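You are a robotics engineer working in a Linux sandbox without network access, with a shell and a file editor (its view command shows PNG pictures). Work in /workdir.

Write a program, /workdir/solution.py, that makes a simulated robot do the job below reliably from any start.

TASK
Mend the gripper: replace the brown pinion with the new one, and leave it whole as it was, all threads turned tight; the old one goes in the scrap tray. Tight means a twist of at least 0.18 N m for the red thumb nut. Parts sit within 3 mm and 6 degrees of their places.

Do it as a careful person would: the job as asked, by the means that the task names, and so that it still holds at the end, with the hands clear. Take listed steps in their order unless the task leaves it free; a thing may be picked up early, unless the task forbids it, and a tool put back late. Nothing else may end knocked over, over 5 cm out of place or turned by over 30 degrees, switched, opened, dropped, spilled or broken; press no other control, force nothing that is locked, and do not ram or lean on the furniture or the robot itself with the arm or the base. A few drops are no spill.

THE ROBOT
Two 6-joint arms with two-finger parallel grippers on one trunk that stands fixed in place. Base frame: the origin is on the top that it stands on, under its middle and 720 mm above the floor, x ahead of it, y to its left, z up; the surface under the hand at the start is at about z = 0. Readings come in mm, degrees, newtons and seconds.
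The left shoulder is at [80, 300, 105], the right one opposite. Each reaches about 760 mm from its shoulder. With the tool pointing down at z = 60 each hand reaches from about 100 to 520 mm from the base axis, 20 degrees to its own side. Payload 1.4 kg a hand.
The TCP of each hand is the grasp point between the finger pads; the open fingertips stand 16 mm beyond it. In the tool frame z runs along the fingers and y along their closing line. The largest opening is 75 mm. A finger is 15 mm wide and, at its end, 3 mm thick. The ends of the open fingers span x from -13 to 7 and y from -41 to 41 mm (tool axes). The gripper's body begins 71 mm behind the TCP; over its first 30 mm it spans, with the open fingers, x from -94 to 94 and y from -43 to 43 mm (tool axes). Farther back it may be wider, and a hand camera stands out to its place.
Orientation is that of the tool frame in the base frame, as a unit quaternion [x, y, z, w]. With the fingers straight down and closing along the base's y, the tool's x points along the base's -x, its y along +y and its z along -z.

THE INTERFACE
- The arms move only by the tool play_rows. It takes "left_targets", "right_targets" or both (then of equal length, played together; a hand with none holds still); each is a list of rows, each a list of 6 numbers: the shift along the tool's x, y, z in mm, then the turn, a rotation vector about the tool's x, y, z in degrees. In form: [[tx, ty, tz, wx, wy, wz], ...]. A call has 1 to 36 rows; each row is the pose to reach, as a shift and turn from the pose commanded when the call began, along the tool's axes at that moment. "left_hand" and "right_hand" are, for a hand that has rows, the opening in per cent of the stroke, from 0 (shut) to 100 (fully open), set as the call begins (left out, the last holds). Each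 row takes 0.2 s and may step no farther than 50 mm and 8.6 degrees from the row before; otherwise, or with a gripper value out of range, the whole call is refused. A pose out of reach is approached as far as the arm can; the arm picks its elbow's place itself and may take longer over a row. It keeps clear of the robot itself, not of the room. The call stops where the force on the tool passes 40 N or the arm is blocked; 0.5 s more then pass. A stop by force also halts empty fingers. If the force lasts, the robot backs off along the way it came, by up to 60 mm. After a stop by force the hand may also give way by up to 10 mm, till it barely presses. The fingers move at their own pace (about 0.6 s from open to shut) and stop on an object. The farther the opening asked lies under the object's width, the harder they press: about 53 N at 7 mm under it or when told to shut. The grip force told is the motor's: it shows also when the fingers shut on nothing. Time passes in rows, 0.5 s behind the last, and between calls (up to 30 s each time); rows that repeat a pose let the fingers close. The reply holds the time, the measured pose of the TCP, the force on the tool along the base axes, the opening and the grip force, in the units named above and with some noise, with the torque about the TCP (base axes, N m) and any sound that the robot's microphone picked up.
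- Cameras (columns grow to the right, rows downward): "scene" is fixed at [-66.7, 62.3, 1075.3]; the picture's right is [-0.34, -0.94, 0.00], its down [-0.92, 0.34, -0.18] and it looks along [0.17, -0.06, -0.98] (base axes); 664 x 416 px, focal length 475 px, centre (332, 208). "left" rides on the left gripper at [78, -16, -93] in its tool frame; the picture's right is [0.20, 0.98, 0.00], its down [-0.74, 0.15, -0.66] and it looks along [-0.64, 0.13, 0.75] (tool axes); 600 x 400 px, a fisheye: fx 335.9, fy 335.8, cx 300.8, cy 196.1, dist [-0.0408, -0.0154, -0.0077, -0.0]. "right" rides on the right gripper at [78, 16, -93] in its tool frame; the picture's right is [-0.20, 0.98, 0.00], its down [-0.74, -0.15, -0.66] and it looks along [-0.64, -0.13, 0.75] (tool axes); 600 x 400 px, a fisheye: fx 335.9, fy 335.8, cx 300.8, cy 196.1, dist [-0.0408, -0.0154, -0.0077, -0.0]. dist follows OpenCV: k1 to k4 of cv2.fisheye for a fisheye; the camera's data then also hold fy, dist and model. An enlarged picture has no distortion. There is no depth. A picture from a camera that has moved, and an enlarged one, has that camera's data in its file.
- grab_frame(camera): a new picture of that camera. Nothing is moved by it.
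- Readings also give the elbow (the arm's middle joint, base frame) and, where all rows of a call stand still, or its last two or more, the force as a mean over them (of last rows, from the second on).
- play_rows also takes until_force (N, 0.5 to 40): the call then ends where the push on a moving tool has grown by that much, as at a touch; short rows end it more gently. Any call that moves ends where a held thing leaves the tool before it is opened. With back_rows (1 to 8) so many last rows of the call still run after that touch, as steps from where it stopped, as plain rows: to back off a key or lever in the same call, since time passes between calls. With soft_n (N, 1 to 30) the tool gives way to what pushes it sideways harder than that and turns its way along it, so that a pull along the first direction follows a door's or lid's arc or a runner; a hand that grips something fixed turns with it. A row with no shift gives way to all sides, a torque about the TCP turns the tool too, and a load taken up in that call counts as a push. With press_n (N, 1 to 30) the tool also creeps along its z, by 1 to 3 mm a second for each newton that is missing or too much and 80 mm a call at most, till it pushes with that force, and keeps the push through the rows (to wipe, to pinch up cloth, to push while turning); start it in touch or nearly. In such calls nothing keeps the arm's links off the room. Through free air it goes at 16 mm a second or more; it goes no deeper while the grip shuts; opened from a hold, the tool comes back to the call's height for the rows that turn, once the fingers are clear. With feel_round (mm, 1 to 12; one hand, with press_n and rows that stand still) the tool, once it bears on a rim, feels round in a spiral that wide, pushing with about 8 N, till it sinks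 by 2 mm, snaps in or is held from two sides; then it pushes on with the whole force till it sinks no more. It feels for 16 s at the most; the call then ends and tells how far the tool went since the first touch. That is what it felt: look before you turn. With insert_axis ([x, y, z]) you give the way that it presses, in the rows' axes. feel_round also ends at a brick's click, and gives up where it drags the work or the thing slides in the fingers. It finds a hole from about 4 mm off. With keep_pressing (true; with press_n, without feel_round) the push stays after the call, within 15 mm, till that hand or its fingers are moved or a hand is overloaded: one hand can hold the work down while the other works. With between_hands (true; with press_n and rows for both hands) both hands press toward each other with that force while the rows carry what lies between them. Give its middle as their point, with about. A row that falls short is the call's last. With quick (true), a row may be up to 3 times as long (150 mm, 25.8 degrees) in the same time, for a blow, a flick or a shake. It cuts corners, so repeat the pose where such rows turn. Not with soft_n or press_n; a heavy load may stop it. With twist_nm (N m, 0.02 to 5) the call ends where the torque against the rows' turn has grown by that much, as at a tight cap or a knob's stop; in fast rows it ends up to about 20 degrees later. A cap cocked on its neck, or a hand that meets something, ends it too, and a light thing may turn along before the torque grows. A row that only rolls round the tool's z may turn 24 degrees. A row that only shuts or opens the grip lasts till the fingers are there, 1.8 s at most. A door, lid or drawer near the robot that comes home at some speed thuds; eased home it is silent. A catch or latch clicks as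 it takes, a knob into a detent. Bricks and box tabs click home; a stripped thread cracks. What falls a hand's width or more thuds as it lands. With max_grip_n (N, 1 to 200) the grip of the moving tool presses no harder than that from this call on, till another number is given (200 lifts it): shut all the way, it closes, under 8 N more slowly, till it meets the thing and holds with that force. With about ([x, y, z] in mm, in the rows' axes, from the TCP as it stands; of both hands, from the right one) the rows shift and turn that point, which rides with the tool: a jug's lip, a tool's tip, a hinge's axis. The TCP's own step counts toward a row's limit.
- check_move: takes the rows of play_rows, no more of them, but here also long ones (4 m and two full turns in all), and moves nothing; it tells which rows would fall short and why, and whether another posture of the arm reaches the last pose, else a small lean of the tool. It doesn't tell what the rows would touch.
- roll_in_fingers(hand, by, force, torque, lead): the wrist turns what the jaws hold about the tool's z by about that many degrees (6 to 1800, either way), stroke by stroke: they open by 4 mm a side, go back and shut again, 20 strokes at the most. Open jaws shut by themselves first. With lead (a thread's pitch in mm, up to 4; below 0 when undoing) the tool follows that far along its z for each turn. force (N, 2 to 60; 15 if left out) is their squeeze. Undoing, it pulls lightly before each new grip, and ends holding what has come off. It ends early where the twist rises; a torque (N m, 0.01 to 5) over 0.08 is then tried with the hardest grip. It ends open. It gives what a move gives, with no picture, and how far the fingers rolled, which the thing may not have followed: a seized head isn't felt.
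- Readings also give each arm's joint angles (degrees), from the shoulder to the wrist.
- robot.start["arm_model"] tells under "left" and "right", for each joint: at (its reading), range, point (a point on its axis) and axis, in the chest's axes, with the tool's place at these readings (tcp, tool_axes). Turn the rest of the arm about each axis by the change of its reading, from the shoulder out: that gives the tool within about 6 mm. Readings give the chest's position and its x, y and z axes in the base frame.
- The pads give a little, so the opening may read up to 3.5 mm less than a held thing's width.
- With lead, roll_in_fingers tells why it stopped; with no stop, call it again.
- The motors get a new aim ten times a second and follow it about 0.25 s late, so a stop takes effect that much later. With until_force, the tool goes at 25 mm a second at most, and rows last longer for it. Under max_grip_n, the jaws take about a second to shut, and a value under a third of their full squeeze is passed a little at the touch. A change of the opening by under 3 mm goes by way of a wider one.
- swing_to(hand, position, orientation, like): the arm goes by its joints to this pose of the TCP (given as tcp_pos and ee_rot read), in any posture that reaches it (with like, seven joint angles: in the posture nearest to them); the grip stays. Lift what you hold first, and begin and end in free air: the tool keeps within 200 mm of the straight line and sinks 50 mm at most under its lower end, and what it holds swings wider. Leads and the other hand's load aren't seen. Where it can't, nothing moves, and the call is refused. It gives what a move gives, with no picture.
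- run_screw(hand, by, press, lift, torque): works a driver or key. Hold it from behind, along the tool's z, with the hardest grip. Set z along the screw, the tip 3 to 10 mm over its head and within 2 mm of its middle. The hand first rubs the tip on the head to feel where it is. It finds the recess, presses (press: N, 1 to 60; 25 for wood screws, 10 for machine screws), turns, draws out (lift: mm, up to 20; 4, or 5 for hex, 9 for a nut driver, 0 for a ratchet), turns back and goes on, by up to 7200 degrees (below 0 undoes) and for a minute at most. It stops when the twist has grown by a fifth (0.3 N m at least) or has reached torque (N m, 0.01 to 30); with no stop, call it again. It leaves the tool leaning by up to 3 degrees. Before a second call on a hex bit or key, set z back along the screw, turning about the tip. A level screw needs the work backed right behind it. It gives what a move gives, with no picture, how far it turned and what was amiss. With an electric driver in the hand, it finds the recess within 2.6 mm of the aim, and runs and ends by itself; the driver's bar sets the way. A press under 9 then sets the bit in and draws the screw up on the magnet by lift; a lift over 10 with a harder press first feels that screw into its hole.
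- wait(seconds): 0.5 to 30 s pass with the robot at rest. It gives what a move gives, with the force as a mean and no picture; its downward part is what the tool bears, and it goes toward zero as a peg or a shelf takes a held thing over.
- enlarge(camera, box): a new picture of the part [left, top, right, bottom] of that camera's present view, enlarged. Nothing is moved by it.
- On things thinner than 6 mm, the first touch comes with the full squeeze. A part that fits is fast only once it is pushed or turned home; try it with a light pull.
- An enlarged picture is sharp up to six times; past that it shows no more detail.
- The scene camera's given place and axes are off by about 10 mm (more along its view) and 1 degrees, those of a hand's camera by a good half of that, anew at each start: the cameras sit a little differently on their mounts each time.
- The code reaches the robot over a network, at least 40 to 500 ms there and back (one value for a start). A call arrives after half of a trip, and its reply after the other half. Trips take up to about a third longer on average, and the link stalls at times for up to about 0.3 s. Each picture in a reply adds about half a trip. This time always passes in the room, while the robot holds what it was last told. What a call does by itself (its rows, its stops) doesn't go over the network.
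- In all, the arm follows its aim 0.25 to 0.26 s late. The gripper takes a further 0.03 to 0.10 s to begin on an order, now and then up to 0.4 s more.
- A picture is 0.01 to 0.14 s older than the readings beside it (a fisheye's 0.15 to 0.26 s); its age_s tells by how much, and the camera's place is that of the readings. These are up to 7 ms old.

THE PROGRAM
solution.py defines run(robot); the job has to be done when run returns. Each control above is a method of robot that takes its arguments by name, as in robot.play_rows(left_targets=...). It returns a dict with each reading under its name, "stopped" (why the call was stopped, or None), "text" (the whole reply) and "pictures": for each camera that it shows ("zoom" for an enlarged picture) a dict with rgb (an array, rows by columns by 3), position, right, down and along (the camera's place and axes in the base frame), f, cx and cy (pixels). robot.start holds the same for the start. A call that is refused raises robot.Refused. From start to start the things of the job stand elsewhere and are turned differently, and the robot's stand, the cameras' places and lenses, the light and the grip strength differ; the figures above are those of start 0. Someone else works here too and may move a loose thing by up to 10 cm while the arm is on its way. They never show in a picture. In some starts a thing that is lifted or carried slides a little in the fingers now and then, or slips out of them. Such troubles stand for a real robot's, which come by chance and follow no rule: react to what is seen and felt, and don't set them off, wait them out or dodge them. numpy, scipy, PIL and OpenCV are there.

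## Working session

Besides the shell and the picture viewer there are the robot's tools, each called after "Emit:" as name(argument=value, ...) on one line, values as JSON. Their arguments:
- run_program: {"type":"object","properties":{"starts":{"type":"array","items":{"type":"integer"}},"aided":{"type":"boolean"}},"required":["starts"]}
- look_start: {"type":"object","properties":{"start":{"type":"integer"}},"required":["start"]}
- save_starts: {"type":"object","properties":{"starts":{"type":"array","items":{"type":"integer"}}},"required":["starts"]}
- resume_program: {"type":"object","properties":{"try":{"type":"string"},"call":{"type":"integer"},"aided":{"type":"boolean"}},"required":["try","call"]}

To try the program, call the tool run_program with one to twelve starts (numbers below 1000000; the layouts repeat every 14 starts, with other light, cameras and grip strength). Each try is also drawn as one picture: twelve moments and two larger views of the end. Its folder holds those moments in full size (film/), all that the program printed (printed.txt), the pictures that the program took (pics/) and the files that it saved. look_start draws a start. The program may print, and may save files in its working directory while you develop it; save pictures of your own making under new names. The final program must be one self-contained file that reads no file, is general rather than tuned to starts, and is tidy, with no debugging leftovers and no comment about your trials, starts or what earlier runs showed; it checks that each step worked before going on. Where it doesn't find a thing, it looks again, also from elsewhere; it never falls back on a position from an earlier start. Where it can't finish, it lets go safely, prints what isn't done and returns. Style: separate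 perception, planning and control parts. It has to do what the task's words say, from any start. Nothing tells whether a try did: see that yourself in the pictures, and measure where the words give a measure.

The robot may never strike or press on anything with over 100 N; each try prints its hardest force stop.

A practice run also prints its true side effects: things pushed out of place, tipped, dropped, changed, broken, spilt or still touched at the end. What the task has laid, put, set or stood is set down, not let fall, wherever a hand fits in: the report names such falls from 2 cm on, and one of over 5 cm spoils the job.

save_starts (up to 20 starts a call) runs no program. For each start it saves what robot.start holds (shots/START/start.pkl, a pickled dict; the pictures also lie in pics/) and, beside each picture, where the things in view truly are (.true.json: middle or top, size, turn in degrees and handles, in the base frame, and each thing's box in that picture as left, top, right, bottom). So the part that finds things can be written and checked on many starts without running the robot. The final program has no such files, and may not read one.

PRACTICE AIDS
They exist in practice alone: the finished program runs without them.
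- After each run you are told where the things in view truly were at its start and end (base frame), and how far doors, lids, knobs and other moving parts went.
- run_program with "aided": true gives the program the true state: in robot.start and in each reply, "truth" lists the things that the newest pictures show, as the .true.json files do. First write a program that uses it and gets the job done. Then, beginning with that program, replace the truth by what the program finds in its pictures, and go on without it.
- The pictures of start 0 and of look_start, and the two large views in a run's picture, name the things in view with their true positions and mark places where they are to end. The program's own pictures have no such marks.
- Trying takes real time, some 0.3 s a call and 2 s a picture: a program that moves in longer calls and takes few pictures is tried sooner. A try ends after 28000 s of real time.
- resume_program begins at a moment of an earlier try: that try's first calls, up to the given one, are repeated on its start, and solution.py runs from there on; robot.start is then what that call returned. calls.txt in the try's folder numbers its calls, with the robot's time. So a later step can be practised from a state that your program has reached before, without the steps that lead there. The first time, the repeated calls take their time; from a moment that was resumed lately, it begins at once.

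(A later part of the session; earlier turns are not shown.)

```bash
cd /workdir && cat src/f_arm.py src/g_planning.py
```

```text
from e_finding import *  # DEV


# =============================================================================
# Control: moving one soft arm
# =============================================================================

class Setback(Exception):
    """A step did not work."""


class OutOfReach(Setback):
    """The hand can't get at a thing in any of the ways tried."""


class Arm:
    """Moves one arm to true poses, making up for the friction that holds each joint short of its aim."""

    FULL_OPENING = 75.0
    STIFFNESS = np.radians([80, 80, 80, 10, 10, 10])    # N m for each degree between a joint and its aim
    SCATTER = 0.15      # degrees by which a joint's resting place varies

    def __init__(self, robot, side):
        self.robot, self.side = robot, side
        self.chain = Chain(robot.start, side)
        self.calibration = Calibration(self.chain, side)
        self.lens = View(robot.start["pictures"][side])
        self.joints, self.play = self.chain.rest.copy(), 0.0
        self._read(robot.start)
        self.aim = self.joints.copy()
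        self.friction = np.array([0.25, 0.5, 0.55, 0.4, 0.35, 0.42])
        self.doubt = np.tile(np.diag([0.4, 0.08]) ** 2, (6, 1, 1))    # per joint: of aim and friction

    # ---- readings

    def _set_joints(self, joints):
        self.play = float(np.clip(self.play + (joints[0] - self.joints[0]) / 0.16, -1, 1))
        self.joints = joints

    def _read(self, reply):
        self.reply = reply
        self.opening = reply[self.side + "_gripper_width"]
        joints = np.array(reply[self.side + "_joint angles"])[self.chain.used]
        read = pose(reply[self.side + "_tcp_pos"], Rotation.from_quat(reply[self.side + "_ee_rot"]).as_rotvec(True))
        weight = np.array([12.0, 12, 12, 20, 20, 20])
        jacobian = self.chain.jacobian(joints) * weight[:, None]
        error = difference(read, self.chain.forward(joints)) * weight
        self._set_joints(joints + np.linalg.solve(jacobian.T @ jacobian + 900 * np.eye(6), jacobian.T @ error))

    @property
    def tool(self):
        return self.calibration.tool(self.joints, self.play)

    @property
    def camera(self):
        return self.tool @ self.calibration.mount()

    @property
    def force(self):
        return np.array(self.reply.get(self.side + "_mean force", self.reply[self.side + "_force"]))

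    @property
    def twist(self):
        """The torque against a clockwise turn of the hand, less the last joint's friction."""
        return self.reply[self.side + "_ft_torque"][2] - self.friction[5] * self.STIFFNESS[5]

    def snap(self, points=None):
        """A picture from the hand's camera: whole, or enlarged round the given points."""
        if points is None:
            picture = self.robot.grab_frame(camera=self.side)["pictures"][self.side]
        else:
            pixels = self.lens.project(apply(inverse(self.camera), points))
            middle, half = (pixels.max(0) + pixels.min(0)) / 2, np.maximum(np.ptp(pixels, axis=0) / 2 + 6, 65)
            low = np.clip(middle - half, 0, FISHEYE_SIZE - 130)
            high = np.clip(middle + half, low + 130, FISHEYE_SIZE)
            picture = self.robot.enlarge(camera=self.side, box=[int(v) for v in (*low, *high)])["pictures"]["zoom"]
        view = View(picture)
        joints = self.chain.solve(view.given @ inverse(CAMERA_MOUNT[self.side]), self.joints)
        if joints is not None:
            self._set_joints(joints)
        return view

    # ---- single calls

    def joints_for(self, target, near=None):
        return self.chain.solve(target, near, self.calibration.tool)

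    def can_follow(self, path):
        """How many of these joint readings the robot would reach, one after the other."""
        start = inverse(self.chain.forward(self.aim))
        rows = np.array([six(start @ self.chain.forward(joints)) for joints in path[:36]])
        for last, row in zip(rows, rows[1:]):
            if np.linalg.norm(row[3:] - last[3:]) > 180:    # past half a turn, go on the same way round
                row[3:] -= 360 * unit(row[3:])
        verdict = self.robot.check_move(**{self.side + "_targets": rows.tolist()}).get(self.side + " hand would fall short")
        return int(re.search(r"\d+", verdict)[0]) - 1 if verdict else len(path)

    def _rows_for(self, aims, pace):
        """Rows that lead through the aims, with more put in where a step would be too long."""
        start, rows, last = inverse(self.chain.forward(self.aim)), [], self.aim
        for aim in aims:
            step = difference(self.chain.forward(aim), self.chain.forward(last)) / pace
            count = int(max(np.linalg.norm(step[:3]) / 45, np.linalg.norm(step[3:]) / 8)) + 1
            rows += [six(start @ self.chain.forward(last + (aim - last) * (i + 1) / count)) for i in range(count)]
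            last = aim
        return np.array(rows).tolist()

    def play_aims(self, aims, opening=None, free=True, **options):
        """Play the joint aims as rows; free says that the hand touches nothing."""
        arguments = {self.side + "_targets": self._rows_for(aims, 3 if options.get("quick") else 1), **options}
        if opening is not None:
            arguments[self.side + "_hand"] = float(np.clip(100 * opening / self.FULL_OPENING, 0, 100))
        before = self.joints
        self._read(self.robot.play_rows(**arguments))
        if self.reply["stopped"] or "approached as far as" in self.reply["text"]:
            self.aim = self.joints.copy()
            self.doubt[:, 0, 0], self.doubt[:, 0, 1], self.doubt[:, 1, 0] = 1.0, 0.0, 0.0
            raise Setback(f"the arm stopped ({self.reply['stopped'] or 'out of reach'})")
        turned = self._last_turns([self.aim, *aims], self.joints - before)
        self.aim = np.array(aims[-1], float)
        self.doubt[:, 0, 0] += 0.02 ** 2 + (0.003 * np.abs(self.joints - before).max()) ** 2
        if free:
            self._learn_friction(turned)

    def _last_turns(self, aims, moved):
        """How far each joint has turned since it last reversed."""
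        run, reversed_ = np.zeros(6), np.zeros(6, bool)
        for step in np.diff(aims, axis=0):
            reverses = run * step < 0
            run, reversed_ = np.where(reverses, step, run + step), reversed_ | reverses
        return np.where(reversed_, np.sign(run) * np.maximum(np.abs(run) - 2 * self.friction - 0.2, 0), moved)

    def _learn_friction(self, moved):
        """A joint that has turned rests short of its aim by its friction, which tells of both."""
        for i in np.flatnonzero(np.abs(moved) > 0.15):
            slope = np.array([1.0, -np.sign(moved[i])])
            gain = self.doubt[i] @ slope / (slope @ self.doubt[i] @ slope + self.SCATTER ** 2)
            surprise = self.joints[i] - slope @ (self.aim[i], self.friction[i])
            self.aim[i] += gain[0] * surprise
            self.friction[i] += gain[1] * surprise
            self.doubt[i] -= np.outer(gain, slope @ self.doubt[i])

    def grip(self, opening, force=40):
        """Set the opening, with the aims back on the joints so that none of them creeps."""
        self.play_aims([self.joints.copy()] * 3, opening, free=False, max_grip_n=force)

    # ---- moves

    def leads(self, path):
        """Aims that draw the joints along a path, each ahead of its joint by the friction."""
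        aims, lead, last = [], self.aim - self.joints, self.joints
        for joints in path:
            step = joints - last
            lead = lead + (self.friction * np.sign(step) - lead) * np.clip(np.abs(step) / 0.08, 0, 1)
            aims.append(joints + lead)
            last = joints
        return aims

    def follow(self, path, opening=None, free=True, **options):
        """Go along a path of joint readings, one row each."""
        for first in range(0, len(path), 24):
            aims = self.leads(path[first:first + 24])
            self.play_aims(aims + aims[-1:], opening, free, **options)
            opening = None

    def line(self, target, step=25.0):
        """Joint readings along the straight line to the target."""
        start, path, joints = self.tool, [], self.joints
        change = six(inverse(start) @ target)
        count = int(np.ceil(max(np.linalg.norm(change[:3]) / step, np.linalg.norm(change[3:]) / 6.5, 1)))
        for i in range(1, count + 1):
            joints = self.joints_for(start @ unsix(change * i / count), joints)
            if not self.chain.within_limits(joints, 1.2):
                raise Setback("a pose was out of reach")
            path.append(joints)
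        return path

    def move(self, target, step=25.0, **options):
        self.follow(self.line(target, step), **options)

    def swing(self, goal, **options):
        """Go to joint readings, all joints together."""
        shares = np.linspace(0, 1, 13)
        poses = [self.chain.forward(self.joints + (goal - self.joints) * share) for share in shares]
        steps = np.array([difference(a, b) for a, b in zip(poses, poses[1:])])
        count = int(np.ceil(12 * max(np.linalg.norm(steps[:, :3], axis=1).max() / 32,
                                     np.linalg.norm(steps[:, 3:], axis=1).max() / 6.5, 0.05)))
        self.follow([self.joints + (goal - self.joints) * (i + 1) / count for i in range(count)], **options)

    def settle(self, target, point=(0, 0, 0), across=0.4, height=0.8, turn=0.6, tries=8):
        """Nudge few joints at a time till a point of the tool is within these bounds of the target."""
        scale = 1 / np.array([across, across, height, turn, turn, turn])
        for attempt in range(tries + 1):
            error = difference(target, self.tool, point) * scale
            if max(np.linalg.norm(error[:2]), abs(error[2]), np.linalg.norm(error[3:])) < 1:
                return True
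            if attempt == tries:
                return False
            step = self._best_nudge(self.chain.jacobian(self.joints, point) * scale[:, None], error)
            slack = np.zeros(6)
            slack[0] = 0.16 * (np.sign(step[0]) - self.play) * (step[0] != 0)
            lead = np.sign(step) * np.maximum(self.friction - 0.08, np.sign(step) * (self.aim - self.joints))
            self.play_aims([self.joints + step + slack + lead] * 2)

    def _best_nudge(self, jacobian, error):
        """The joint steps that promise the least error, given that every joint that turns adds scatter."""
        best, least = np.zeros(6), np.inf
        for choice in range(1, 64):
            turning = np.array([choice >> i & 1 for i in range(6)], bool)
            part = jacobian[:, turning]
            step = np.linalg.solve(part.T @ part + 0.2 * np.eye(turning.sum()), part.T @ error)
            cost = ((error - part @ step) ** 2).sum() + 0.07 ** 2 * (part ** 2).sum() + 0.2 * step @ step
            if cost < least:
                best, least = np.zeros(6), cost
                best[turning] = step
        return best

    def lean_on(self, joints, force):
        """What to add to the aims so that the fingertips push with a force (N, base axes)."""
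        return np.degrees(force @ self.chain.jacobian(joints, (0, 0, 11))[:3]) / 1000 / self.STIFFNESS
from f_arm import *  # DEV


# =============================================================================
# Planning: ways, grips and places to put things
# =============================================================================

def between(stops, step):
    """Joint readings from stop to stop, no joint turning by more than step at a time."""
    path = []
    for first, second in zip(stops, stops[1:]):
        count = int(np.abs(second - first).max() / step) + 1
        path += [first + (second - first) * (i + 1) / count for i in range(count)]
    return path


class Planner:
    MARGIN = 12.0           # kept free round obstacles
    COMFORT = (175, 320)    # distances from the arm's foot at which the hand is free to turn

    def __init__(self, arm, site):
        self.arm, self.chain, self.site = arm, arm.chain, site

    def heights(self, without=None):
        """The site's heights with the camera's pole and the arms' feet."""
        layer = self.site.heights(without)
        for centre, radius, height in (((0, 0), 50, 400), (self.chain.foot * (1, -1), 65, 400), (self.chain.foot, 70, 5)):
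            inside = np.linalg.norm(self.site.grid - centre, axis=2) < radius
            layer[inside] = np.maximum(layer[inside], height)
        return layer

    def obstacles(self, without=None):
        cells = 2 * int(self.MARGIN / self.site.CELL) + 1
        return cv2.dilate(self.heights(without), cv2.getStructuringElement(cv2.MORPH_ELLIPSE, (cells, cells)))

    def clearance(self, layer, tool, points):
        """How far the lowest of these points of the tool stays above the obstacles."""
        placed = apply(tool, points)
        ground = layer[self.site.cells(placed)]
        return float((placed[:, 2] - ground).min(where=ground > 0, initial=100))

    def raised(self, tool, height, radius=np.inf):
        """Joint readings for the tool at another height, drawn in to a radius, leaning out as little as it must."""
        outward = self.chain.outward(tool[:3, 3])
        position = np.r_[self.chain.foot, height] + outward * min(self.chain.radius(tool[:3, 3]), radius)
        for lean in range(0, 70, 5):
            target = pose(position, lean * np.cross(outward, (0, 0, 1))) @ pose(-tool[:3, 3]) @ tool
            joints = self.arm.joints_for(target)
            if self.chain.within_limits(joints, 3):
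                return joints
        return None

    def hover(self, tool, gap):
        """Joint readings for the tool backed off along its own axis."""
        backed = tool @ flat(z=-gap)
        return self.raised(backed, backed[2, 3])

    def route(self, goal, opening):
        """Joint readings that lead straight up, across by the lowest way that is clear, and down to the goal's."""
        arm, held = self.arm, self.site.held
        points = hand_points(opening)
        if held:
            points = np.vstack([points, apply(held.in_hand, held.shape.outline())])
        ends = arm.tool, arm.calibration.tool(goal)
        layer = np.maximum(self.obstacles(), JAW_HEIGHT if distance(*ends) > 40 else 1)
        best, most = [goal], -np.inf
        for height in min(end[2, 3] for end in ends) + np.array([0, 10, 20, 35, 50, 70, 95, 125, 160, 200]):
            up, down = (self.raised(end, height) if end[2, 3] < height - 1 else joints
                        for end, joints in zip(ends, (arm.joints, goal)))
            for radius in (np.inf, 240, 180):
                drawn = [self.raised(end, max(height, end[2, 3]), radius) for end in ends
                         if self.chain.radius(end[:3, 3]) > radius]
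                stops = [up, *drawn, down]
                if any(joints is None for joints in stops):
                    continue
                room = min(self.clearance(layer, arm.calibration.tool(joints), points)
                           for joints in [up] + between(stops, 3))
                if room > min(most + 3, 10):
                    best, most = stops[up is arm.joints:] + [goal] * (down is not goal), room
                if room > 10:
                    return best
        note('   route: best room %.0f' % most)  # DEV
        return best

    def reachable(self, tool, gap, opening):
        """Whether the robot gets there from the hover, with some room to spare toward its own foot."""
        arm = self.arm
        joints, hover = arm.joints_for(tool), self.hover(tool, gap)
        nearer = arm.joints_for(pose(-5 * self.chain.outward(tool[:3, 3])) @ tool, joints)
        if hover is None or nearer is None:
            return False
        path = between([arm.joints, *self.route(hover, opening), joints, nearer], 22)
        return arm.can_follow(path) == len(path)

    def choose(self, options, opening, gap, without=None):
        """Of (cost, tool pose, label) options, the label of the best that the hand can take, or None."""
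        layer, points, ranked = self.obstacles(without), hand_points(opening), []
        for cost, tool, label in options:
            joints = self.arm.joints_for(tool)
            if self.chain.within_limits(joints, 4):
                crowding = max(5 - self.clearance(layer, tool, points[points[:, 2] < -30]), 0)
                ranked.append((cost + crowding + (abs(joints[5]) / 60) ** 2, tool, label))
        ranked.sort(key=lambda option: option[0])
        return next((label for _, tool, label in ranked[:40] if self.reachable(tool, gap, opening)), None)

    def parking(self, part, grip, avoid=()):
        """A level pose for the part on bare bench near the gripper, where this grip on it is easy."""
        site, opening = self.site, part.kind.width + 16
        layer, points, outline = self.obstacles(part), hand_points(opening), part.shape.outline(30)
        room = cv2.distanceTransform((self.heights(part) == 0).astype(np.uint8), cv2.DIST_L2, 5) * site.CELL
        spots = site.grid[::3, ::3].reshape(-1, 2)
        radii = np.linalg.norm(spots - self.chain.foot, axis=1)
        spots = spots[(radii > self.COMFORT[0]) & (radii < self.COMFORT[1]) & (room[site.cells(spots)] > 25)]
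        options = []
        for spot in spots:
            bearing = self.chain.bearing(spot)
            if abs(bearing) > 115 or any(np.linalg.norm(spot - other[:2, 3]) < 60 for other in avoid):
                continue
            for turn in (0, 40, -40, 80, -80):
                place = flat(*spot, 0, bearing + turn - heading_of(grip))
                cost = (distance(place, site.body.pose) + 0.25 * abs(turn)
                        + 6 * max(50 - room[site.cells(apply(place, outline))].min(), 0)
                        + 10 * max(15 - self.clearance(layer, place @ grip, points), 0))
                options.append((cost, place))
        options.sort(key=lambda option: option[0])
        for cost, place in options[:200:4]:
            if self.chain.within_limits(self.arm.joints_for(place @ grip), 6) and self.reachable(place @ grip, 35, opening):
                note('   parking', part.name, place[:2, 3], 'yaw %.0f cost %.0f' % (yaw_of(place), cost))  # DEV
                return place
        raise Setback(f"there is no room to put the {part.name} down")

    def sweep_of(self, axis, height):
        """The headings between which the hand, now over a nut, can turn round it at that height."""
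        arm = self.arm
        bearing = self.chain.bearing(axis)
        start = bearing + wrap(heading_of(arm.tool) - bearing)
        x, y, _ = axis - 4 * self.chain.outward(axis)
        ends = []
        for way in (-1, 1):
            path, joints = [], arm.joints
            for heading in start + way * np.arange(0, 250, 8):
                joints = arm.joints_for(hand_at(x, y, height, heading), joints)
                if not self.chain.within_limits(joints, 6):
                    break
                path.append(joints)
            ends.append(start + way * 8 * max(arm.can_follow(path) - 1 if path else 0, 0))
        return ends

    def better_place(self):
        """Where to shift the gripper, at most 40 mm, if a nut is too near the arm's foot or too far; else None."""
        body = self.site.body.pose

        def awkwardness(placed):
            radii = [self.chain.radius((placed @ nut.seat)[:3, 3]) for nut in self.site.nuts]
            return max(145 - min(radii), max(radii) - 380, 0)

        if awkwardness(body) < 8:
            return None
        room = cv2.distanceTransform((self.heights(self.site.body) == 0).astype(np.uint8), cv2.DIST_L2, 5)
        outline = self.site.body.shape.outline(30)
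        places = [flat(x, y) @ body for radius in range(10, 41, 5) for x, y in circle(radius)]
        return min(places, key=lambda place: 3 * awkwardness(place) + distance(place, body)
                   + 4 * max(15 - self.site.CELL * room[self.site.cells(apply(place, outline))].min(), 0))
```

```bash
cd /workdir && cat src/h_looking.py src/i_handling.py
```

```text
from g_planning import *  # DEV
from harness import trace  # DEV


# =============================================================================
# Control: looking with the hand's camera
# =============================================================================

class Eye:
    """Takes the pictures and keeps the site up to date with what they show."""

    GOOD = 0.52     # the least score of a shape that is truly there

    def __init__(self, arm, site):
        self.arm, self.site = arm, site

    def whole(self):
        arm = self.arm
        return Sight(arm.snap(), arm.calibration, arm.joints, arm.play, arm.opening)

    def sweep(self, stance=(-30, 100, 84, 62, 90), bearings=(0, 35, -35, -70, -105, -140)):
        """Look down on the bench from high up, all round the arm's foot."""
        arm, sights = self.arm, []
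        for bearing in bearings:
            arm.swing(np.array([bearing, *stance], float))
            sights.append(self.whole())
            trace(self, sights[-1].view, 'sweep', sight=sights[-1])  # DEV
        return sights

    def screen(self, without=None):
        """All that may hide a thing, in the camera's frame."""
        arm, held = self.arm, self.site.held
        shape = hand_shape(arm.opening)
        if held not in (None, without):
            shape = shape + held.shape.placed(held.in_hand)
        shape = shape.placed(arm.tool)
        for other in self.site.standing(without):
            if np.linalg.norm(other.corners.mean(0)[:2] - arm.tool[:2, 3]) < 160:
                shape = shape + other
        return shape.placed(inverse(arm.camera))

    def check_fingers(self):
        """Learn where the camera sits on the hand."""
        arm = self.arm
        for opening, shifts in ((arm.FULL_OPENING, (-8, 0, 8)), (26, (0,))):
            arm.grip(opening)
            fingers = finger_shape(arm.opening)
            view = arm.snap(apply(arm.tool, fingers.corners[fingers.corners[:, 2] > -30] * (1, 1.2, 1) + (8, 0, 0)))
            placed = inverse(arm.calibration.mount())
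            fit = max((fit_shape(view, fingers, placed @ flat(x, y), spread=(9, 9, 9, 0.7, 0.7, 0.7),
                                 reaches=(30, 20, 14, 10, 7, 5, 3, 2, 2)) for x in shifts for y in shifts),
                      key=lambda fit: fit.score)
            trace(self, view, 'fingers', [(fingers, fit)])  # DEV
            if fit.score < self.GOOD:
                raise Setback("the fingers don't show clearly")
            arm.calibration.learn_fingers(fit)

    def close_look(self, thing, span=14.0, again=False):
        """Measure a thing that stands on the bench about where it is thought to; False if it isn't there."""
        arm, shape = self.arm, self.site.shape_of(thing)
        corners = apply(thing.pose, shape.corners)
        self.view = view = arm.snap(np.vstack([corners + (x, y, 0) for x, y in circle(span, count=4)]))
        screen = self.screen(thing)
        turns = (0, 15, 30) if thing.kind is NUT else (-10, -5, 0, 5, 10)
        fit = identify(view, thing.kind, shape, inverse(arm.camera) @ thing.pose, screen, span, turns, (8, 8, 5, 2, 2, 8))
        trace(self, view, 'close ' + thing.name, [(shape, fit)], thing.pose)  # DEV
        if fit.score < self.GOOD or fit.count < 30:
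            return False
        level = levelled(arm.camera @ fit.placed)
        if thing.kind is not TRAY:
            level = arm.calibration.learn_thing(arm.joints, arm.play, fit, 1 if thing is self.site.body else 5, again)
        fit = fit_shape(view, shape, fit.placed, screen, (5, 5, 1, 0.3, 0.3, 5), inverse(arm.camera) @ level, (2, 2))
        thing.pose = arm.camera @ fit.placed
        return True

    def measure_fitted(self, part):
        """Measure, in the last picture, how a part sits in the gripper; False if it isn't there."""
        body = inverse(self.arm.camera) @ self.site.body.pose
        screen = self.screen(part)
        if part.kind is NUT:
            fit = max((fit_shape(self.view, part.shape, body @ part.seat @ flat(0, 0, rise, turn), screen,
                                 (0.15, 0.15, 2, 0.3, 0.3, 15), reaches=(5, 3.5, 2.5, 2))
                       for rise in np.arange(0, 8, 1.2) for turn in (0, 15, 30)), key=lambda fit: fit.score)
        else:
            fit = locate_shape(self.view, part.shape, body @ part.fitted, screen, 3, (0,), (2, 2, 3, 2, 2, 8))
        trace(self, self.view, 'fitted ' + part.name, [(part.shape, fit)], self.site.body.pose @ part.seat)  # DEV
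        if fit.score < self.GOOD:
            return False
        part.fitted = inverse(body) @ fit.placed
        return True

    def measure_held(self, part, fresh=True):
        """Measure how a part sits in the fingers; False if it doesn't show there."""
        arm = self.arm
        if fresh:
            self.view = arm.snap(apply(arm.tool @ part.in_hand, part.shape.corners * 1.2))
        mount = arm.calibration.mount()
        screen = hand_shape(arm.opening + 1).placed(inverse(mount))
        turns = (-15, 0, 15) if part.kind is NUT else (-5, 0, 5)
        slides = [pose((0, 0, 10 + sunk), (0, swung, 0)) @ flat(z=-10) for sunk in (0, 4) for swung in (0, 10, -10, 22, -22)]
        for tried in (slides[:1], slides[1:]):
            fit = max((locate_shape(self.view, part.shape, inverse(mount) @ slide @ part.in_hand, screen, 5, turns,
                                    (3, 3, 3, 3, 3, 6)) for slide in tried), key=lambda fit: fit.score)
            trace(self, self.view, 'held ' + part.name, [(part.shape, fit)], arm.tool @ part.in_hand)  # DEV
            if fit.score >= self.GOOD:
                part.in_hand = mount @ fit.placed
                return True
        return False

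    def track_body(self, without=None, fresh=True):
        """Bring the gripper's pose up to date from what shows of it; False if that isn't where it was."""
        arm, body, shape = self.arm, self.site.body, self.site.assembly(without)
        if fresh:
            points = apply(body.pose, shape.corners[shape.corners[:, 2] > 20])
            held = self.site.held
            self.view = arm.snap(np.vstack([points, apply(arm.tool @ held.in_hand, held.shape.corners)]) if held else points)
        screen = self.screen(body)
        if without is not None and without.fitted is not None:
            screen = screen + without.shape.placed(inverse(arm.camera) @ body.pose @ without.fitted)
        for span, turns, least in ((4, (-2, 0, 2), self.GOOD - 0.07), (16, range(-15, 16, 3), self.GOOD)):
            fit = locate_shape(self.view, shape, inverse(arm.camera) @ body.pose, screen, span, turns, (2, 2, 1, 0.4, 0.4, 2))
            trace(self, self.view, 'track', [(shape, fit)], body.pose)  # DEV
            if fit.score >= least and fit.count >= 40:
                body.pose = arm.camera @ fit.placed
                return True
        return False
from h_looking import *  # DEV


# =============================================================================
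# Control: picking, placing and fitting
# =============================================================================

class Handler:
    """What one hand can do with the parts."""

    HOVER = 35.0
    NUDGES = ((0, 0), (0, 0), (0.7, 0), (-0.7, 0), (0, 0.7), (0, -0.7))

    def __init__(self, arm, site):
        self.arm, self.site = arm, site
        self.eye, self.planner = Eye(arm, site), Planner(arm, site)

    def travel(self, goal, opening=None):
        """Go over all obstacles to these joint readings."""
        if goal is None:
            raise Setback("a pose was out of reach")
        for stop in self.planner.route(goal, max(self.arm.opening, opening or 0)):
            self.arm.swing(stop, opening=opening)
            opening = None

    def rise(self, height, step=8.0):
        """Go straight up to this height, as far as the wrist allows without leaning."""
        tool = self.arm.tool
        for lift in np.arange(height - tool[2, 3], 0, -5):
            if self.chain_allows(pose((0, 0, lift)) @ tool):
                return self.arm.move(pose((0, 0, lift)) @ tool, step, free=False)

    def chain_allows(self, tool):
        return self.arm.chain.within_limits(self.arm.joints_for(tool, self.arm.joints), 2.5)

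    def go_aloft(self):
        """Leave for the height from which the bench is surveyed."""
        arm = self.arm
        if arm.tool[2, 3] < 220:
            x, y, _ = arm.tool[:3, 3]
            self.travel(self.planner.raised(hand_at(x, y, 0, arm.chain.bearing((x, y))), 230, 190))

    def search(self, thing):
        """Find a thing that isn't where it was: from here, else from all round."""
        site = self.site
        found = site.spot(thing, [self.eye.whole()])
        for stance, bearings in (((-30, 100, 84, 62, 90), (35, 0, -35, -70, -105, -140)),
                                 ((-20, 95, 80, 118, -90), (-70, -35, 0, 35, 70, 95))):
            if found is None:
                self.go_aloft()
                found = site.spot(thing, self.eye.sweep(stance, bearings))
        if found is None:
            raise Setback(f"the {thing.name} is nowhere to be seen")
        thing.pose = found

    def approach(self, thing, plan, opening):
        """Hover over the tool pose that plan() gives on a thing, and see it from there; returns that pose."""
        for _ in range(5):
            grip, before = plan(), thing.pose
            self.travel(self.planner.hover(thing.pose @ grip, self.HOVER), opening)
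            if not self.eye.close_look(thing):
                self.search(thing)
            elif distance(before, thing.pose) < 10:
                if thing.kind is NUT:
                    thing.pose = thing.pose @ flat(yaw=-45 * round(wrap(yaw_of(thing.pose) - yaw_of(before)) / 45))
                if abs(wrap(yaw_of(thing.pose) - yaw_of(before))) < 24:
                    return grip
        raise Setback(f"the {thing.name} can't be pinned down")

    def grip_in_body(self, part):
        """The grip with which the hand can take a part out of the gripper, or put it in."""
        body = self.site.body.pose
        options = [(0.2 * rank * (part.kind is JAW), body @ part.seat @ grip, grip)
                   for rank, grip in enumerate(part.kind.grips)]
        grip = self.planner.choose(options, part.kind.width + 8, self.HOVER, self.site.body)
        if grip is None:
            raise Setback(f"the {part.name}'s seat is out of reach")
        return grip

    def close_on(self, part, tool):
        """From the hover, grip a part."""
        arm = self.arm
        arm.move(tool @ flat(z=-15), 10)
        arm.settle(tool @ flat(z=-15), across=0.9, height=2, turn=0.8, tries=3)
        arm.move(tool, 4, free=False)
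        if abs(arm.tool[2, 3] - tool[2, 3]) > 0.9:
            arm.settle(tool, across=1.2, height=0.9, turn=1, tries=2)
        note('   close_on', difference(tool, arm.tool))  # DEV
        arm.grip(0)
        if abs(arm.opening - part.kind.width) > 3:
            missed = arm.opening
            arm.grip(part.kind.width + 12)
            raise Setback(f"the fingers shut to {missed:.0f} mm on the {part.name}")

    def take(self, part):
        """The part now goes with the hand."""
        part.in_hand = inverse(self.arm.tool) @ self.site.pose_of(part)
        part.pose = part.fitted = None

    def check_held(self, part):
        if abs(self.arm.opening - part.kind.width) > 4 or not self.eye.measure_held(part):
            raise Setback(f"the {part.name} doesn't sit right in the fingers")

    def pull_out(self, part):
        """Lift a part out of the gripper."""
        site, arm = self.site, self.arm
        opening = part.kind.width + (8 if part is site.old else 13)
        grip = inverse(part.seat) @ self.approach(site.body, lambda: part.seat @ self.grip_in_body(part), opening)
        self.eye.measure_fitted(part)
        self.close_on(part, site.pose_of(part) @ grip)
        self.take(part)
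        start = arm.tool
        for lift in np.arange(5, part.kind.catches[0] + 9, 5):
            arm.move(pose((0, 0, lift)) @ start, 2.5, free=False)
        self.check_held(part)

    def pick_up(self, part, grips):
        """Lift a part off the bench, with the best of these (cost, grip) pairs; False if none serves."""
        opening, turns = min(part.kind.width + 18, 70), range(0, 360, part.kind.period)

        def plan():
            options = [(cost, part.pose @ flat(yaw=turn) @ grip, (turn, grip)) for cost, grip in grips for turn in turns]
            choice = self.planner.choose(options, opening, self.HOVER, part)
            if choice is None:
                raise OutOfReach(f"the {part.name} is out of reach")
            part.pose = part.pose @ flat(yaw=choice[0])
            return choice[1]

        grip = self.approach(part, plan, opening)
        self.close_on(part, part.pose @ grip)
        self.take(part)
        self.arm.move(self.arm.tool @ flat(z=-20), 6, free=False)
        self.check_held(part)

    def touch_down(self, tool):
        """From the hover, lower what is held till it bears; False if it meets something too early."""
        arm = self.arm
        arm.move(pose((0, 0, 12)) @ tool, 6)
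        arm.settle(pose((0, 0, 12)) @ tool, across=3, height=2, turn=0.7, tries=2)
        for height in (5, *np.arange(2, -13, -2)):
            arm.move(pose((0, 0, height)) @ tool, 2, free=False)
            bearing = arm.tool[2, 3] - tool[2, 3]
            if bearing - height > 2.4:
                note('   touch at %.1f' % bearing, arm.force)  # DEV
                return bearing < 6
        return False

    def let_go(self, part, margin):
        """Open the fingers by a margin and back off; the caller says where the part now is."""
        arm = self.arm
        arm.grip(min(arm.opening + margin, arm.FULL_OPENING))
        part.in_hand = None
        start = arm.tool
        for gap in (7, 18):
            arm.move(start @ flat(z=-gap), 4)
        arm.swing(self.planner.hover(start, self.HOVER))

    def put_down(self, part):
        """Stand the held part on a free spot of the bench."""
        refused = []
        while len(refused) < 3:
            place = self.planner.parking(part, inverse(part.in_hand), refused)
            self.travel(self.planner.hover(place @ inverse(part.in_hand), 22))
            self.check_held(part)
            tool = place @ inverse(part.in_hand)
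            if self.touch_down(tool):
                part.pose = levelled(self.arm.tool @ part.in_hand)
                self.let_go(part, 14)
                if not self.eye.close_look(part):
                    self.search(part)
                return
            refused.append(place)
            self.rise(tool[2, 3] + 40)
        raise Setback(f"the {part.name} finds no footing")

    def scrap(self, part):
        """Lay the held part in the tray."""
        tray = self.site.tray

        def plan():
            options = [(0.3 * abs(lean) + 0.2 * abs(shift), flat(shift, 0, TRAY_FLOOR + 17) @ hand_at(0, 0, 0, yaw, lean))
                       for lean in (0, 10, -10, 20, 30) for shift in (0, 20, -20) for yaw in range(0, 360, 30)]
            grip = self.planner.choose([(cost, tray.pose @ grip, grip) for cost, grip in options], 44, self.HOVER + 15, tray)
            if grip is None:
                raise OutOfReach("the tray is out of reach")
            return pose((0, 0, 15)) @ grip

        grip = self.approach(tray, plan, None)
        self.check_held(part)
        tool = pose((0, 0, -15)) @ tray.pose @ grip
        tool[2, 3] += TRAY_FLOOR - apply(tool @ part.in_hand, part.shape.corners)[:, 2].min()
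        if not self.touch_down(tool):
            raise Setback("the tray's floor isn't where it should be")
        part.pose = flat(z=TRAY_FLOOR) @ levelled(self.arm.tool @ part.in_hand)
        self.let_go(part, 8)
        self.rise(70)

    def watch(self, part):
        """One picture of both the gripper and the part that is to go in."""
        if not self.eye.track_body():
            raise Setback("the gripper isn't where it was")
        if not self.eye.measure_held(part, fresh=False):
            raise Setback(f"the {part.name} doesn't sit right in the fingers")

    def sink(self, tool):
        """Go down to the pose; whether the hand got there."""
        self.arm.move(tool, 1.2, free=False)
        note('   sink', difference(tool, self.arm.tool), self.arm.force, tstr(self.arm.robot.truth, ('gripper body', 'new pinion', 'yellow jaw', 'slotted cover', 'red thumb nut')))  # DEV
        return self.arm.tool[2, 3] - tool[2, 3]

    def lower_into(self, part, seat):
        """Bring the held part down onto its seat in the gripper, lining it up afresh over each catch."""
        arm, body, catches = self.arm, self.site.body, part.kind.catches

        def tool_at(height, nudge=(0, 0)):
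            return body.pose @ flat(*nudge, height) @ seat @ inverse(part.in_hand)

        aside = (0, 62 * np.sign(CAMERA_MOUNT[arm.side][1, 3]) * -1, 0) if part.kind is COVER else (0, 0, 0)
        clear = max(catches[0] + 18, self.site.assembly().corners[:, 2].max() + 8 - seat[2, 3])
        self.approach(body, lambda: inverse(body.pose) @ tool_at(clear - self.HOVER) @ pose(aside), None)
        self.check_held(part)
        arm.move(tool_at(catches[0] + 12))
        for catch in catches:
            foot = part.in_hand[:3, 3]
            for nudge in self.NUDGES:
                arm.move(tool_at(catch + 2), 3, free=catch == catches[0])
                self.watch(part)
                n = arm.robot.n  # DEV
                arm.settle(tool_at(catch + 1.5, nudge), foot, across=0.35, height=0.8, turn=0.45, tries=6)
                note('   settled', arm.robot.n - n, difference(tool_at(catch + 1.5, nudge), arm.tool, foot))  # DEV
                depth = min(catch, 3.5)
                if self.sink(tool_at(catch - depth - 1, nudge)) < 1 + depth / 2:
                    break
            else:
                raise Setback(f"the {part.name} doesn't go in")
        for height in np.arange(catches[-1] - 7, 0, -4):
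            self.sink(tool_at(height))
        if self.sink(tool_at(-2)) > 3.2:
            raise Setback(f"the {part.name} sticks on its way down")

    def fit_in(self, part):
        """Put the held part in the gripper, let go and see that it sits right."""
        site, seat = self.site, part.seat
        if part.kind is JAW:
            seat = seat @ flat(np.clip(-0.26 * wrap(yaw_of(site.new.fitted), 30), -0.5, 1))
        self.lower_into(part, seat)
        part.fitted = seat
        self.let_go(part, 7)
        if not (self.eye.track_body(part) and self.eye.measure_fitted(part)):
            raise Setback(f"the {part.name} doesn't show in its seat")
        if not self.sits_right(part):
            raise Setback(f"the {part.name} sits askew")

    @staticmethod
    def sits_right(part):
        off = six(inverse(part.seat) @ part.fitted)
        return np.linalg.norm(off[:3]) < 2.6 and np.abs(off[3:]).max() < 5

    def get_clear(self):
        """After a setback: let go of what isn't being carried, and back off."""
        arm, held = self.arm, self.site.held
        if held:
            arm.grip(0)
            if abs(arm.opening - held.kind.width) > 5:
                held.pose, held.in_hand, held = levelled(arm.tool @ held.in_hand), None, None
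        if not held and arm.reply[arm.side + "_gripper_force"] > 5:
            arm.grip(min(arm.opening + 10, arm.FULL_OPENING))
        start = arm.tool
        self.rise(start[2, 3] + 12, 3)
        arm.swing(self.planner.raised(start, max(start[2, 3] + 25, 125)))

    def find_again(self, part):
        """Find out where a part that isn't held has got to: into its seat, or onto the bench."""
        site = self.site
        last, part.pose, part.fitted = part.pose, None, None
        if last is None or distance(last, site.body.pose) < 90:
            self.approach(site.body, lambda: flat(z=20) @ part.seat @ self.grip_in_body(part), None)
            part.fitted = part.seat
            if self.eye.measure_fitted(part):
                return
        part.pose, part.fitted = site.body.pose if last is None else last, None
        self.search(part)
```

```bash
cd /workdir && cat src/j_screwing.py src/k_job.py
```

```text
from i_handling import *  # DEV


# =============================================================================
# Control: the thumb nuts
# =============================================================================

class Screwer:
    """Turns a nut by strokes of the whole hand round the nut's axis."""

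    THREAD = 6.0        # the nut is free this high over its seat; it rises by 1 mm a turn
    LOWEST = 92.4       # height of the tool at which the fingertips clear the jaws
    OPENING = 38.0
    LIGHT, FIRM = 3.0, 27.0     # N on the nut: to keep it on its thread, and the gripper from turning along
    SLANT = 0.3         # of the firm push, so that it aims between the gripper's feet
    TIGHT = 0.30        # N m

    def __init__(self, handler, nut):
        self.handler, self.nut = handler, nut
        self.arm, self.eye, self.site = handler.arm, handler.eye, handler.site
        self.low = self.high = None     # the headings between which the hand can turn
        self.rise = 0.0                 # of the nut over its seat

    @property
    def axis(self):
        return (self.site.body.pose @ self.nut.seat)[:3, 3]

    @property
    def heading(self):
        bearing = self.arm.chain.bearing(self.axis)
        return bearing + wrap(heading_of(self.arm.tool) - bearing)

    def tool_at(self, heading, lift=0.0):
        x, y, z = self.axis
        return hand_at(x, y, z + max(self.LOWEST - COVER_TOP, NUT.grips[0][2, 3] + self.rise) + lift, heading)

    def set_rise(self, rise):
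        self.rise = float(np.clip(rise, 0, self.THREAD))
        self.nut.fitted = flat(z=self.rise) @ self.nut.seat

    def measure(self):
        """See where the gripper stands, and how high the nut over its seat."""
        if not (self.eye.track_body(self.nut) and self.eye.measure_fitted(self.nut)):
            raise Setback("the nut doesn't show on its stud")
        return self.nut.fitted[2, 3] - COVER_TOP

    def find_sweep(self):
        self.low, self.high = self.handler.planner.sweep_of(self.axis, self.LOWEST)
        note('   sweep', self.low, self.high, 'bearing %.0f' % self.arm.chain.bearing(self.axis))  # DEV
        if self.high - self.low < NUT.period:
            raise Setback("the hand has no room to turn the nut")

    def surround(self):
        """Bring the open fingers down round the nut."""
        handler, nut = self.handler, self.nut
        handler.approach(self.site.body, lambda: nut.seat @ handler.grip_in_body(nut), self.OPENING + 6)
        self.set_rise(self.measure())
        self.find_sweep()
        self.arm.move(self.tool_at(self.heading, 12), 10)
        self.arm.move(self.tool_at(self.heading), 4)

    def arc(self, angle, step, lift=0.0):
        """Joint readings for a turn of the hand round the nut."""
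        path, start = [self.arm.joints], self.heading
        count = int(abs(angle) / step) + 1
        for share in np.arange(1, count + 1) / count:
            path.append(self.arm.joints_for(self.tool_at(start + angle * share, lift * share), path[-1]))
            if path[-1] is None:
                raise Setback("a pose was out of reach")
        return path[1:]

    def take_hold(self, heading, force=30, look=False):
        """Open, go round to a heading and grip the nut again."""
        arm = self.arm
        if arm.opening < self.OPENING - 3:
            arm.grip(self.OPENING)
        if look:
            self.eye.track_body(self.nut)
        arm.follow(self.arc(heading - self.heading, 14), quick=True)
        note('   hold', difference(self.tool_at(self.heading), arm.tool))  # DEV
        arm.settle(self.tool_at(self.heading), across=1.0, height=1.2, turn=1.0, tries=2)
        arm.grip(0, force)
        if abs(arm.opening - NUT.width) > 3:
            raise Setback("the fingers missed the nut")

    def stroke(self, angle):
        """Turn the held nut anticlockwise by an angle."""
        arm = self.arm
        path = self.arc(angle, 12, np.clip(self.rise + angle / 360, 0, self.THREAD) - self.rise)
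        aims = [aim + arm.lean_on(joints, np.array([0, 0, -self.LIGHT])) for joints, aim in zip(path, arm.leads(path))]
        arm.play_aims(aims + aims[-1:], free=False, quick=True)
        self.set_rise(self.rise + angle / 360)
        note('   stroke %.0f rise %.2f' % (angle, self.rise), difference(self.tool_at(self.heading), arm.tool), 'w %.1f tw %.2f' % (arm.opening, arm.twist), 't', arm.reply['time'], tstr(arm.robot.truth))  # DEV

    def run(self, turns):
        """Turn the nut anticlockwise, in strokes of whole lobes, and keep hold of it."""
        lobes, most = round(abs(turns) * 360 / NUT.period), int((self.high - self.low) / NUT.period)
        count = int(np.ceil(lobes / most))
        for number in range(count):
            angle = np.sign(turns) * NUT.period * ((lobes + number) // count)
            self.take_hold((self.low + self.high - angle) / 2, look=number % 3 == 2)
            self.stroke(angle)

    def press_round(self, steps):
        """Turn the held nut in steps while pressing the gripper onto the bench over its feet; yields each twist."""
        arm = self.arm
        push = self.FIRM * (self.site.body.pose[:3, :3] @ (-self.SLANT * np.sign(self.nut.seat[0, 3]), 0, -1))
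        start, joints, turned = arm.tool, arm.joints, 0.0
        for number, step in enumerate(steps):
            turned, last = turned + step, joints
            joints = arm.joints_for(pose(start[:3, 3]) @ flat(yaw=turned) @ pose(-start[:3, 3]) @ start, last)
            lead = arm.friction * np.clip((joints - last) / 0.1, -1, 1)
            press = arm.lean_on(joints, push)
            if number == 0:
                arm.play_aims([last + press * share for share in (0.25, 0.5, 0.75, 1)], free=False)
            arm.play_aims([joints + lead + press] * 2, free=False)
            note('   press %.0f twist %.2f j6 lead %.2f' % (turned, arm.twist, arm.aim[5] - arm.joints[5]), arm.force, arm.reply[arm.side + '_ft_torque'], difference(start, arm.tool)[:5], tstr(arm.robot.truth))  # DEV
            yield arm.twist

    def ease_off(self):
        arm = self.arm
        arm.play_aims([arm.aim + (arm.joints - arm.aim) * share for share in (0.3, 0.6, 0.85, 1)], free=False)

    # ---- off

    def unscrew(self):
        """Run the nut off its stud and lift it."""
        self.surround()
        if self.rise < 1.2:
            self.set_rise(0)
            self.take_hold(max(self.low, self.heading - 20), 60)
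            list(self.press_round([15, 15, 15]))
            self.ease_off()
            self.set_rise(45 / 360)
        self.run(self.THREAD - self.rise + 0.2)
        for _ in range(8):
            if self.comes_off():
                return
            self.run(0.6)
        raise Setback("the nut doesn't come off")

    def comes_off(self):
        """Lift the nut a little, and further only if the gripper stays behind."""
        arm, nut, body = self.arm, self.nut, self.site.body
        start, before = arm.tool, body.pose
        self.handler.take(nut)
        for lift in (4, 6, 8):
            if arm.tool[2, 3] - start[2, 3] < 3:
                arm.move(pose((0, 0, lift)) @ start, 1.5, free=False)
        lifted = arm.tool[2, 3] - start[2, 3]
        stays = self.eye.track_body() and self.axis[2] - (before @ nut.seat)[2, 3] < 1.5
        note('   lifted %.1f' % lifted, stays, tstr(arm.robot.truth))  # DEV
        if not stays or lifted < 2.5:
            arm.move(start, 1.5, free=False)
            body.pose, nut.in_hand = before, None
            self.set_rise(self.THREAD)
            return False
        arm.move(pose((0, 0, 14)) @ start, 4)
        self.handler.check_held(nut)
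        return True

    # ---- on

    def start(self):
        """Set the held nut on its stud and screw it on."""
        nut = self.nut
        turn = yaw_of(inverse(nut.seat) @ self.handler.grip_in_body(nut) @ nut.in_hand)
        self.handler.lower_into(nut, flat(z=self.THREAD) @ nut.seat @ flat(yaw=turn))
        nut.in_hand = None
        self.set_rise(self.THREAD)
        self.find_sweep()
        self.stroke(self.low - self.heading)
        self.screw_down()

    def resume(self):
        """Go on with a nut that is on its stud."""
        self.surround()
        self.screw_down()

    def screw_down(self):
        """Run the nut down its stud and turn it tight."""
        if self.rise > 4:
            self.run(2.8 - self.rise)
            self.arm.grip(self.OPENING)
            if self.measure() > 4.8:
                raise Setback("the nut doesn't take the thread")
        if self.rise > 1:
            self.run(0.8 - self.rise)
        self.tighten()
        self.leave()

    def tighten(self):
        """Turn on step by step till the twist is reached."""
        for _ in range(int(1000 / (self.high - self.low)) + 1):
            self.take_hold(self.high, 60, look=True)
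            twists = [0.0]

            def steps():
                while self.heading > self.low + 5:
                    yield -3 if max(twists[-2:]) > 0.1 else -14

            for twist in self.press_round(steps()):
                twists.append(twist)
                if np.mean(twists[-2:]) >= self.TIGHT or (len(twists) > 13 and min(twists[-13:]) > 0.15):
                    self.ease_off()
                    return self.set_rise(0)
            self.ease_off()
            self.set_rise(self.rise - (self.high - self.low) / 360)
        raise Setback("the nut doesn't get tight")

    def leave(self):
        """Let go, and see from above that the nut is down on its seat."""
        self.arm.grip(self.OPENING + 4)
        self.handler.rise(self.LOWEST + 25, 5)
        if self.measure() > 1.3:
            raise Setback("the nut got tight before it was down")
        self.nut.done = True
from j_screwing import *  # DEV
from harness import checkpoint  # DEV


# =============================================================================
# The job
# =============================================================================

class Job:
    PATIENCE = 4    # setbacks that one step may have

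    def __init__(self, robot):
        self.robot, self.site = robot, Site()
        self.handlers, self.sights = {}, []
        self.handler = None

    def survey(self, side):
        """Lift one hand from where it starts and look over its side of the bench."""
        arm = Arm(self.robot, side)
        self.handlers[side] = handler = Handler(arm, self.site)
        x, y, z = arm.tool[:3, 3] - 70 * arm.chain.outward(arm.tool[:3, 3])
        arm.move(hand_at(x, y, z + 12, heading_of(arm.tool)))
        self.sights += handler.eye.sweep()
        self.site.map_bench(self.sights)

    def prepare(self):
        """Find the things, choose the hand and learn its errors by looking at the gripper from several sides."""
        site = self.site
        self.survey("right")
        found = site.spot(site.body, self.sights)
        if found is None or found[1, 3] > 0:
            self.survey("left")
            found = site.spot(site.body, self.sights)
        self.handler = handler = self.handlers["right" if found is None or found[1, 3] <= 0 else "left"]
        arm, eye = handler.arm, handler.eye
        if found is None:
            handler.search(site.body)
        else:
            site.body.pose = found
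        site.map_bench(self.sights)
        for rank, turn in enumerate((0, 0, -55, 55)):
            x, y, _ = site.body.pose[:3, 3]
            handler.travel(handler.planner.raised(hand_at(x, y, 0, arm.chain.bearing((x, y)) + turn), 130 if rank else 170))
            if rank == 0:
                eye.check_fingers()
                arm.grip(arm.FULL_OPENING)
                site.body.pose, last = None, site.body.pose
                found = site.spot(site.body, [eye.whole()])
                site.body.pose = last if found is None else found
            if not eye.close_look(site.body, again=rank > 0):
                raise Setback("the gripper doesn't show clearly")
        note('cal', arm.calibration.state, 'friction', arm.friction)  # DEV
        sights = [sight for sight in self.sights if sight.calibration is arm.calibration]
        site.map_bench(sights)
        for thing in (site.tray, site.new):
            thing.pose = site.spot(thing, sights)
            if thing.pose is None:
                thing.pose = site.spot(thing, self.sights)
            if thing.pose is None:
                handler.search(thing)
        site.map_bench(sights)

    def make_room(self, body):
        """Shift the whole gripper a little if the hand couldn't turn round its nuts."""
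        handler, cover = self.handler, self.site.cover
        arm = handler.arm
        if handler.planner.better_place() is not None:
            grip = handler.approach(body, lambda: cover.seat @ handler.grip_in_body(cover), cover.kind.width + 13)
            place = handler.planner.better_place()
            if place is not None:
                handler.close_on(cover, body.pose @ grip)
                shift = place @ inverse(body.pose)
                start = arm.tool
                arm.move(shift @ start, 3, free=False)
                body.pose = levelled(arm.tool @ inverse(start) @ body.pose)
                handler.let_go(cover, 12)
        body.done = True

    def remove(self, part):
        handler = self.handler
        if part.fitted is not None:
            if part.kind is NUT:
                Screwer(handler, part).unscrew()
            else:
                handler.pull_out(part)
        if part is self.site.old:
            if part.in_hand is None:
                handler.pick_up(part, self.any_grips(part))
            handler.scrap(part)
            part.done = True
        else:
            handler.put_down(part)

    @staticmethod
    def any_grips(part):
        """The grips that serve on the bench, leaning ones too."""
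        return [(0.5 * abs(lean), grip @ pose(turn=(0, lean, 0)) if lean else grip)
                for grip in part.kind.grips[:3] + [flat(yaw=30) @ part.kind.grips[1]] for lean in (0, 15, -15, 30, -30)]

    def replace(self, part):
        handler = self.handler
        if part.fitted is not None and part.kind is not NUT:
            if handler.sits_right(part):
                part.done = True
                return
            handler.pull_out(part)
        if part.fitted is None and part.in_hand is None:
            grip = handler.grip_in_body(part)
            try:
                handler.pick_up(part, [(0, grip)])
            except OutOfReach:
                handler.pick_up(part, self.any_grips(part))
                handler.put_down(part)
                return
        if part.kind is not NUT:
            handler.fit_in(part)
            part.done = True
        elif part.in_hand is not None:
            Screwer(handler, part).start()
        else:
            Screwer(handler, part).resume()

    def next_step(self):
        """What has to be done now: a description, a function and the thing to call it with; None when all is done."""
        site = self.site
        if not site.body.done:
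            return "make room round the gripper", self.make_room, site.body
        if not site.old.done:
            order = [*site.nuts, site.cover, *site.jaws, site.old]
            part = site.held or next((part for part in order if part.fitted is not None), site.old)
            return f"take out the {part.name}", self.remove, part
        for part in (site.new, *site.jaws[::-1], site.cover, *site.nuts[::-1]):
            if not part.done:
                return f"put in the {part.name}", self.replace, part
        return None

    def recover(self, thing):
        """Get the hand clear after a setback, and see again where the part in work is."""
        self.handler.get_clear()
        if thing is not self.site.body and thing.in_hand is None:
            self.handler.find_again(thing)

    def work(self):
        """Do step after step; a step that fails is tried again, a few times."""
        setbacks, troubled = {}, None
        while step := self.next_step():
            description, action, thing = step
            checkpoint(self, description)  # DEV
            try:
                if troubled:
                    self.recover(troubled)
                    troubled = None
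                else:
                    action(thing)
            except (Setback, self.robot.Refused) as trouble:
                note('!! setback', description, '|', trouble, '|', tstr(self.robot.truth, None))  # DEV
                troubled = troubled or thing
                setbacks[thing, action] = setbacks.get((thing, action), 0) + 1
                if setbacks[thing, action] > self.PATIENCE:
                    raise Setback(f"could not {description}: {trouble}") from trouble
        self.handler.go_aloft()


def run(robot):
    job = Job(robot)
    job.prepare()
    job.work()
```

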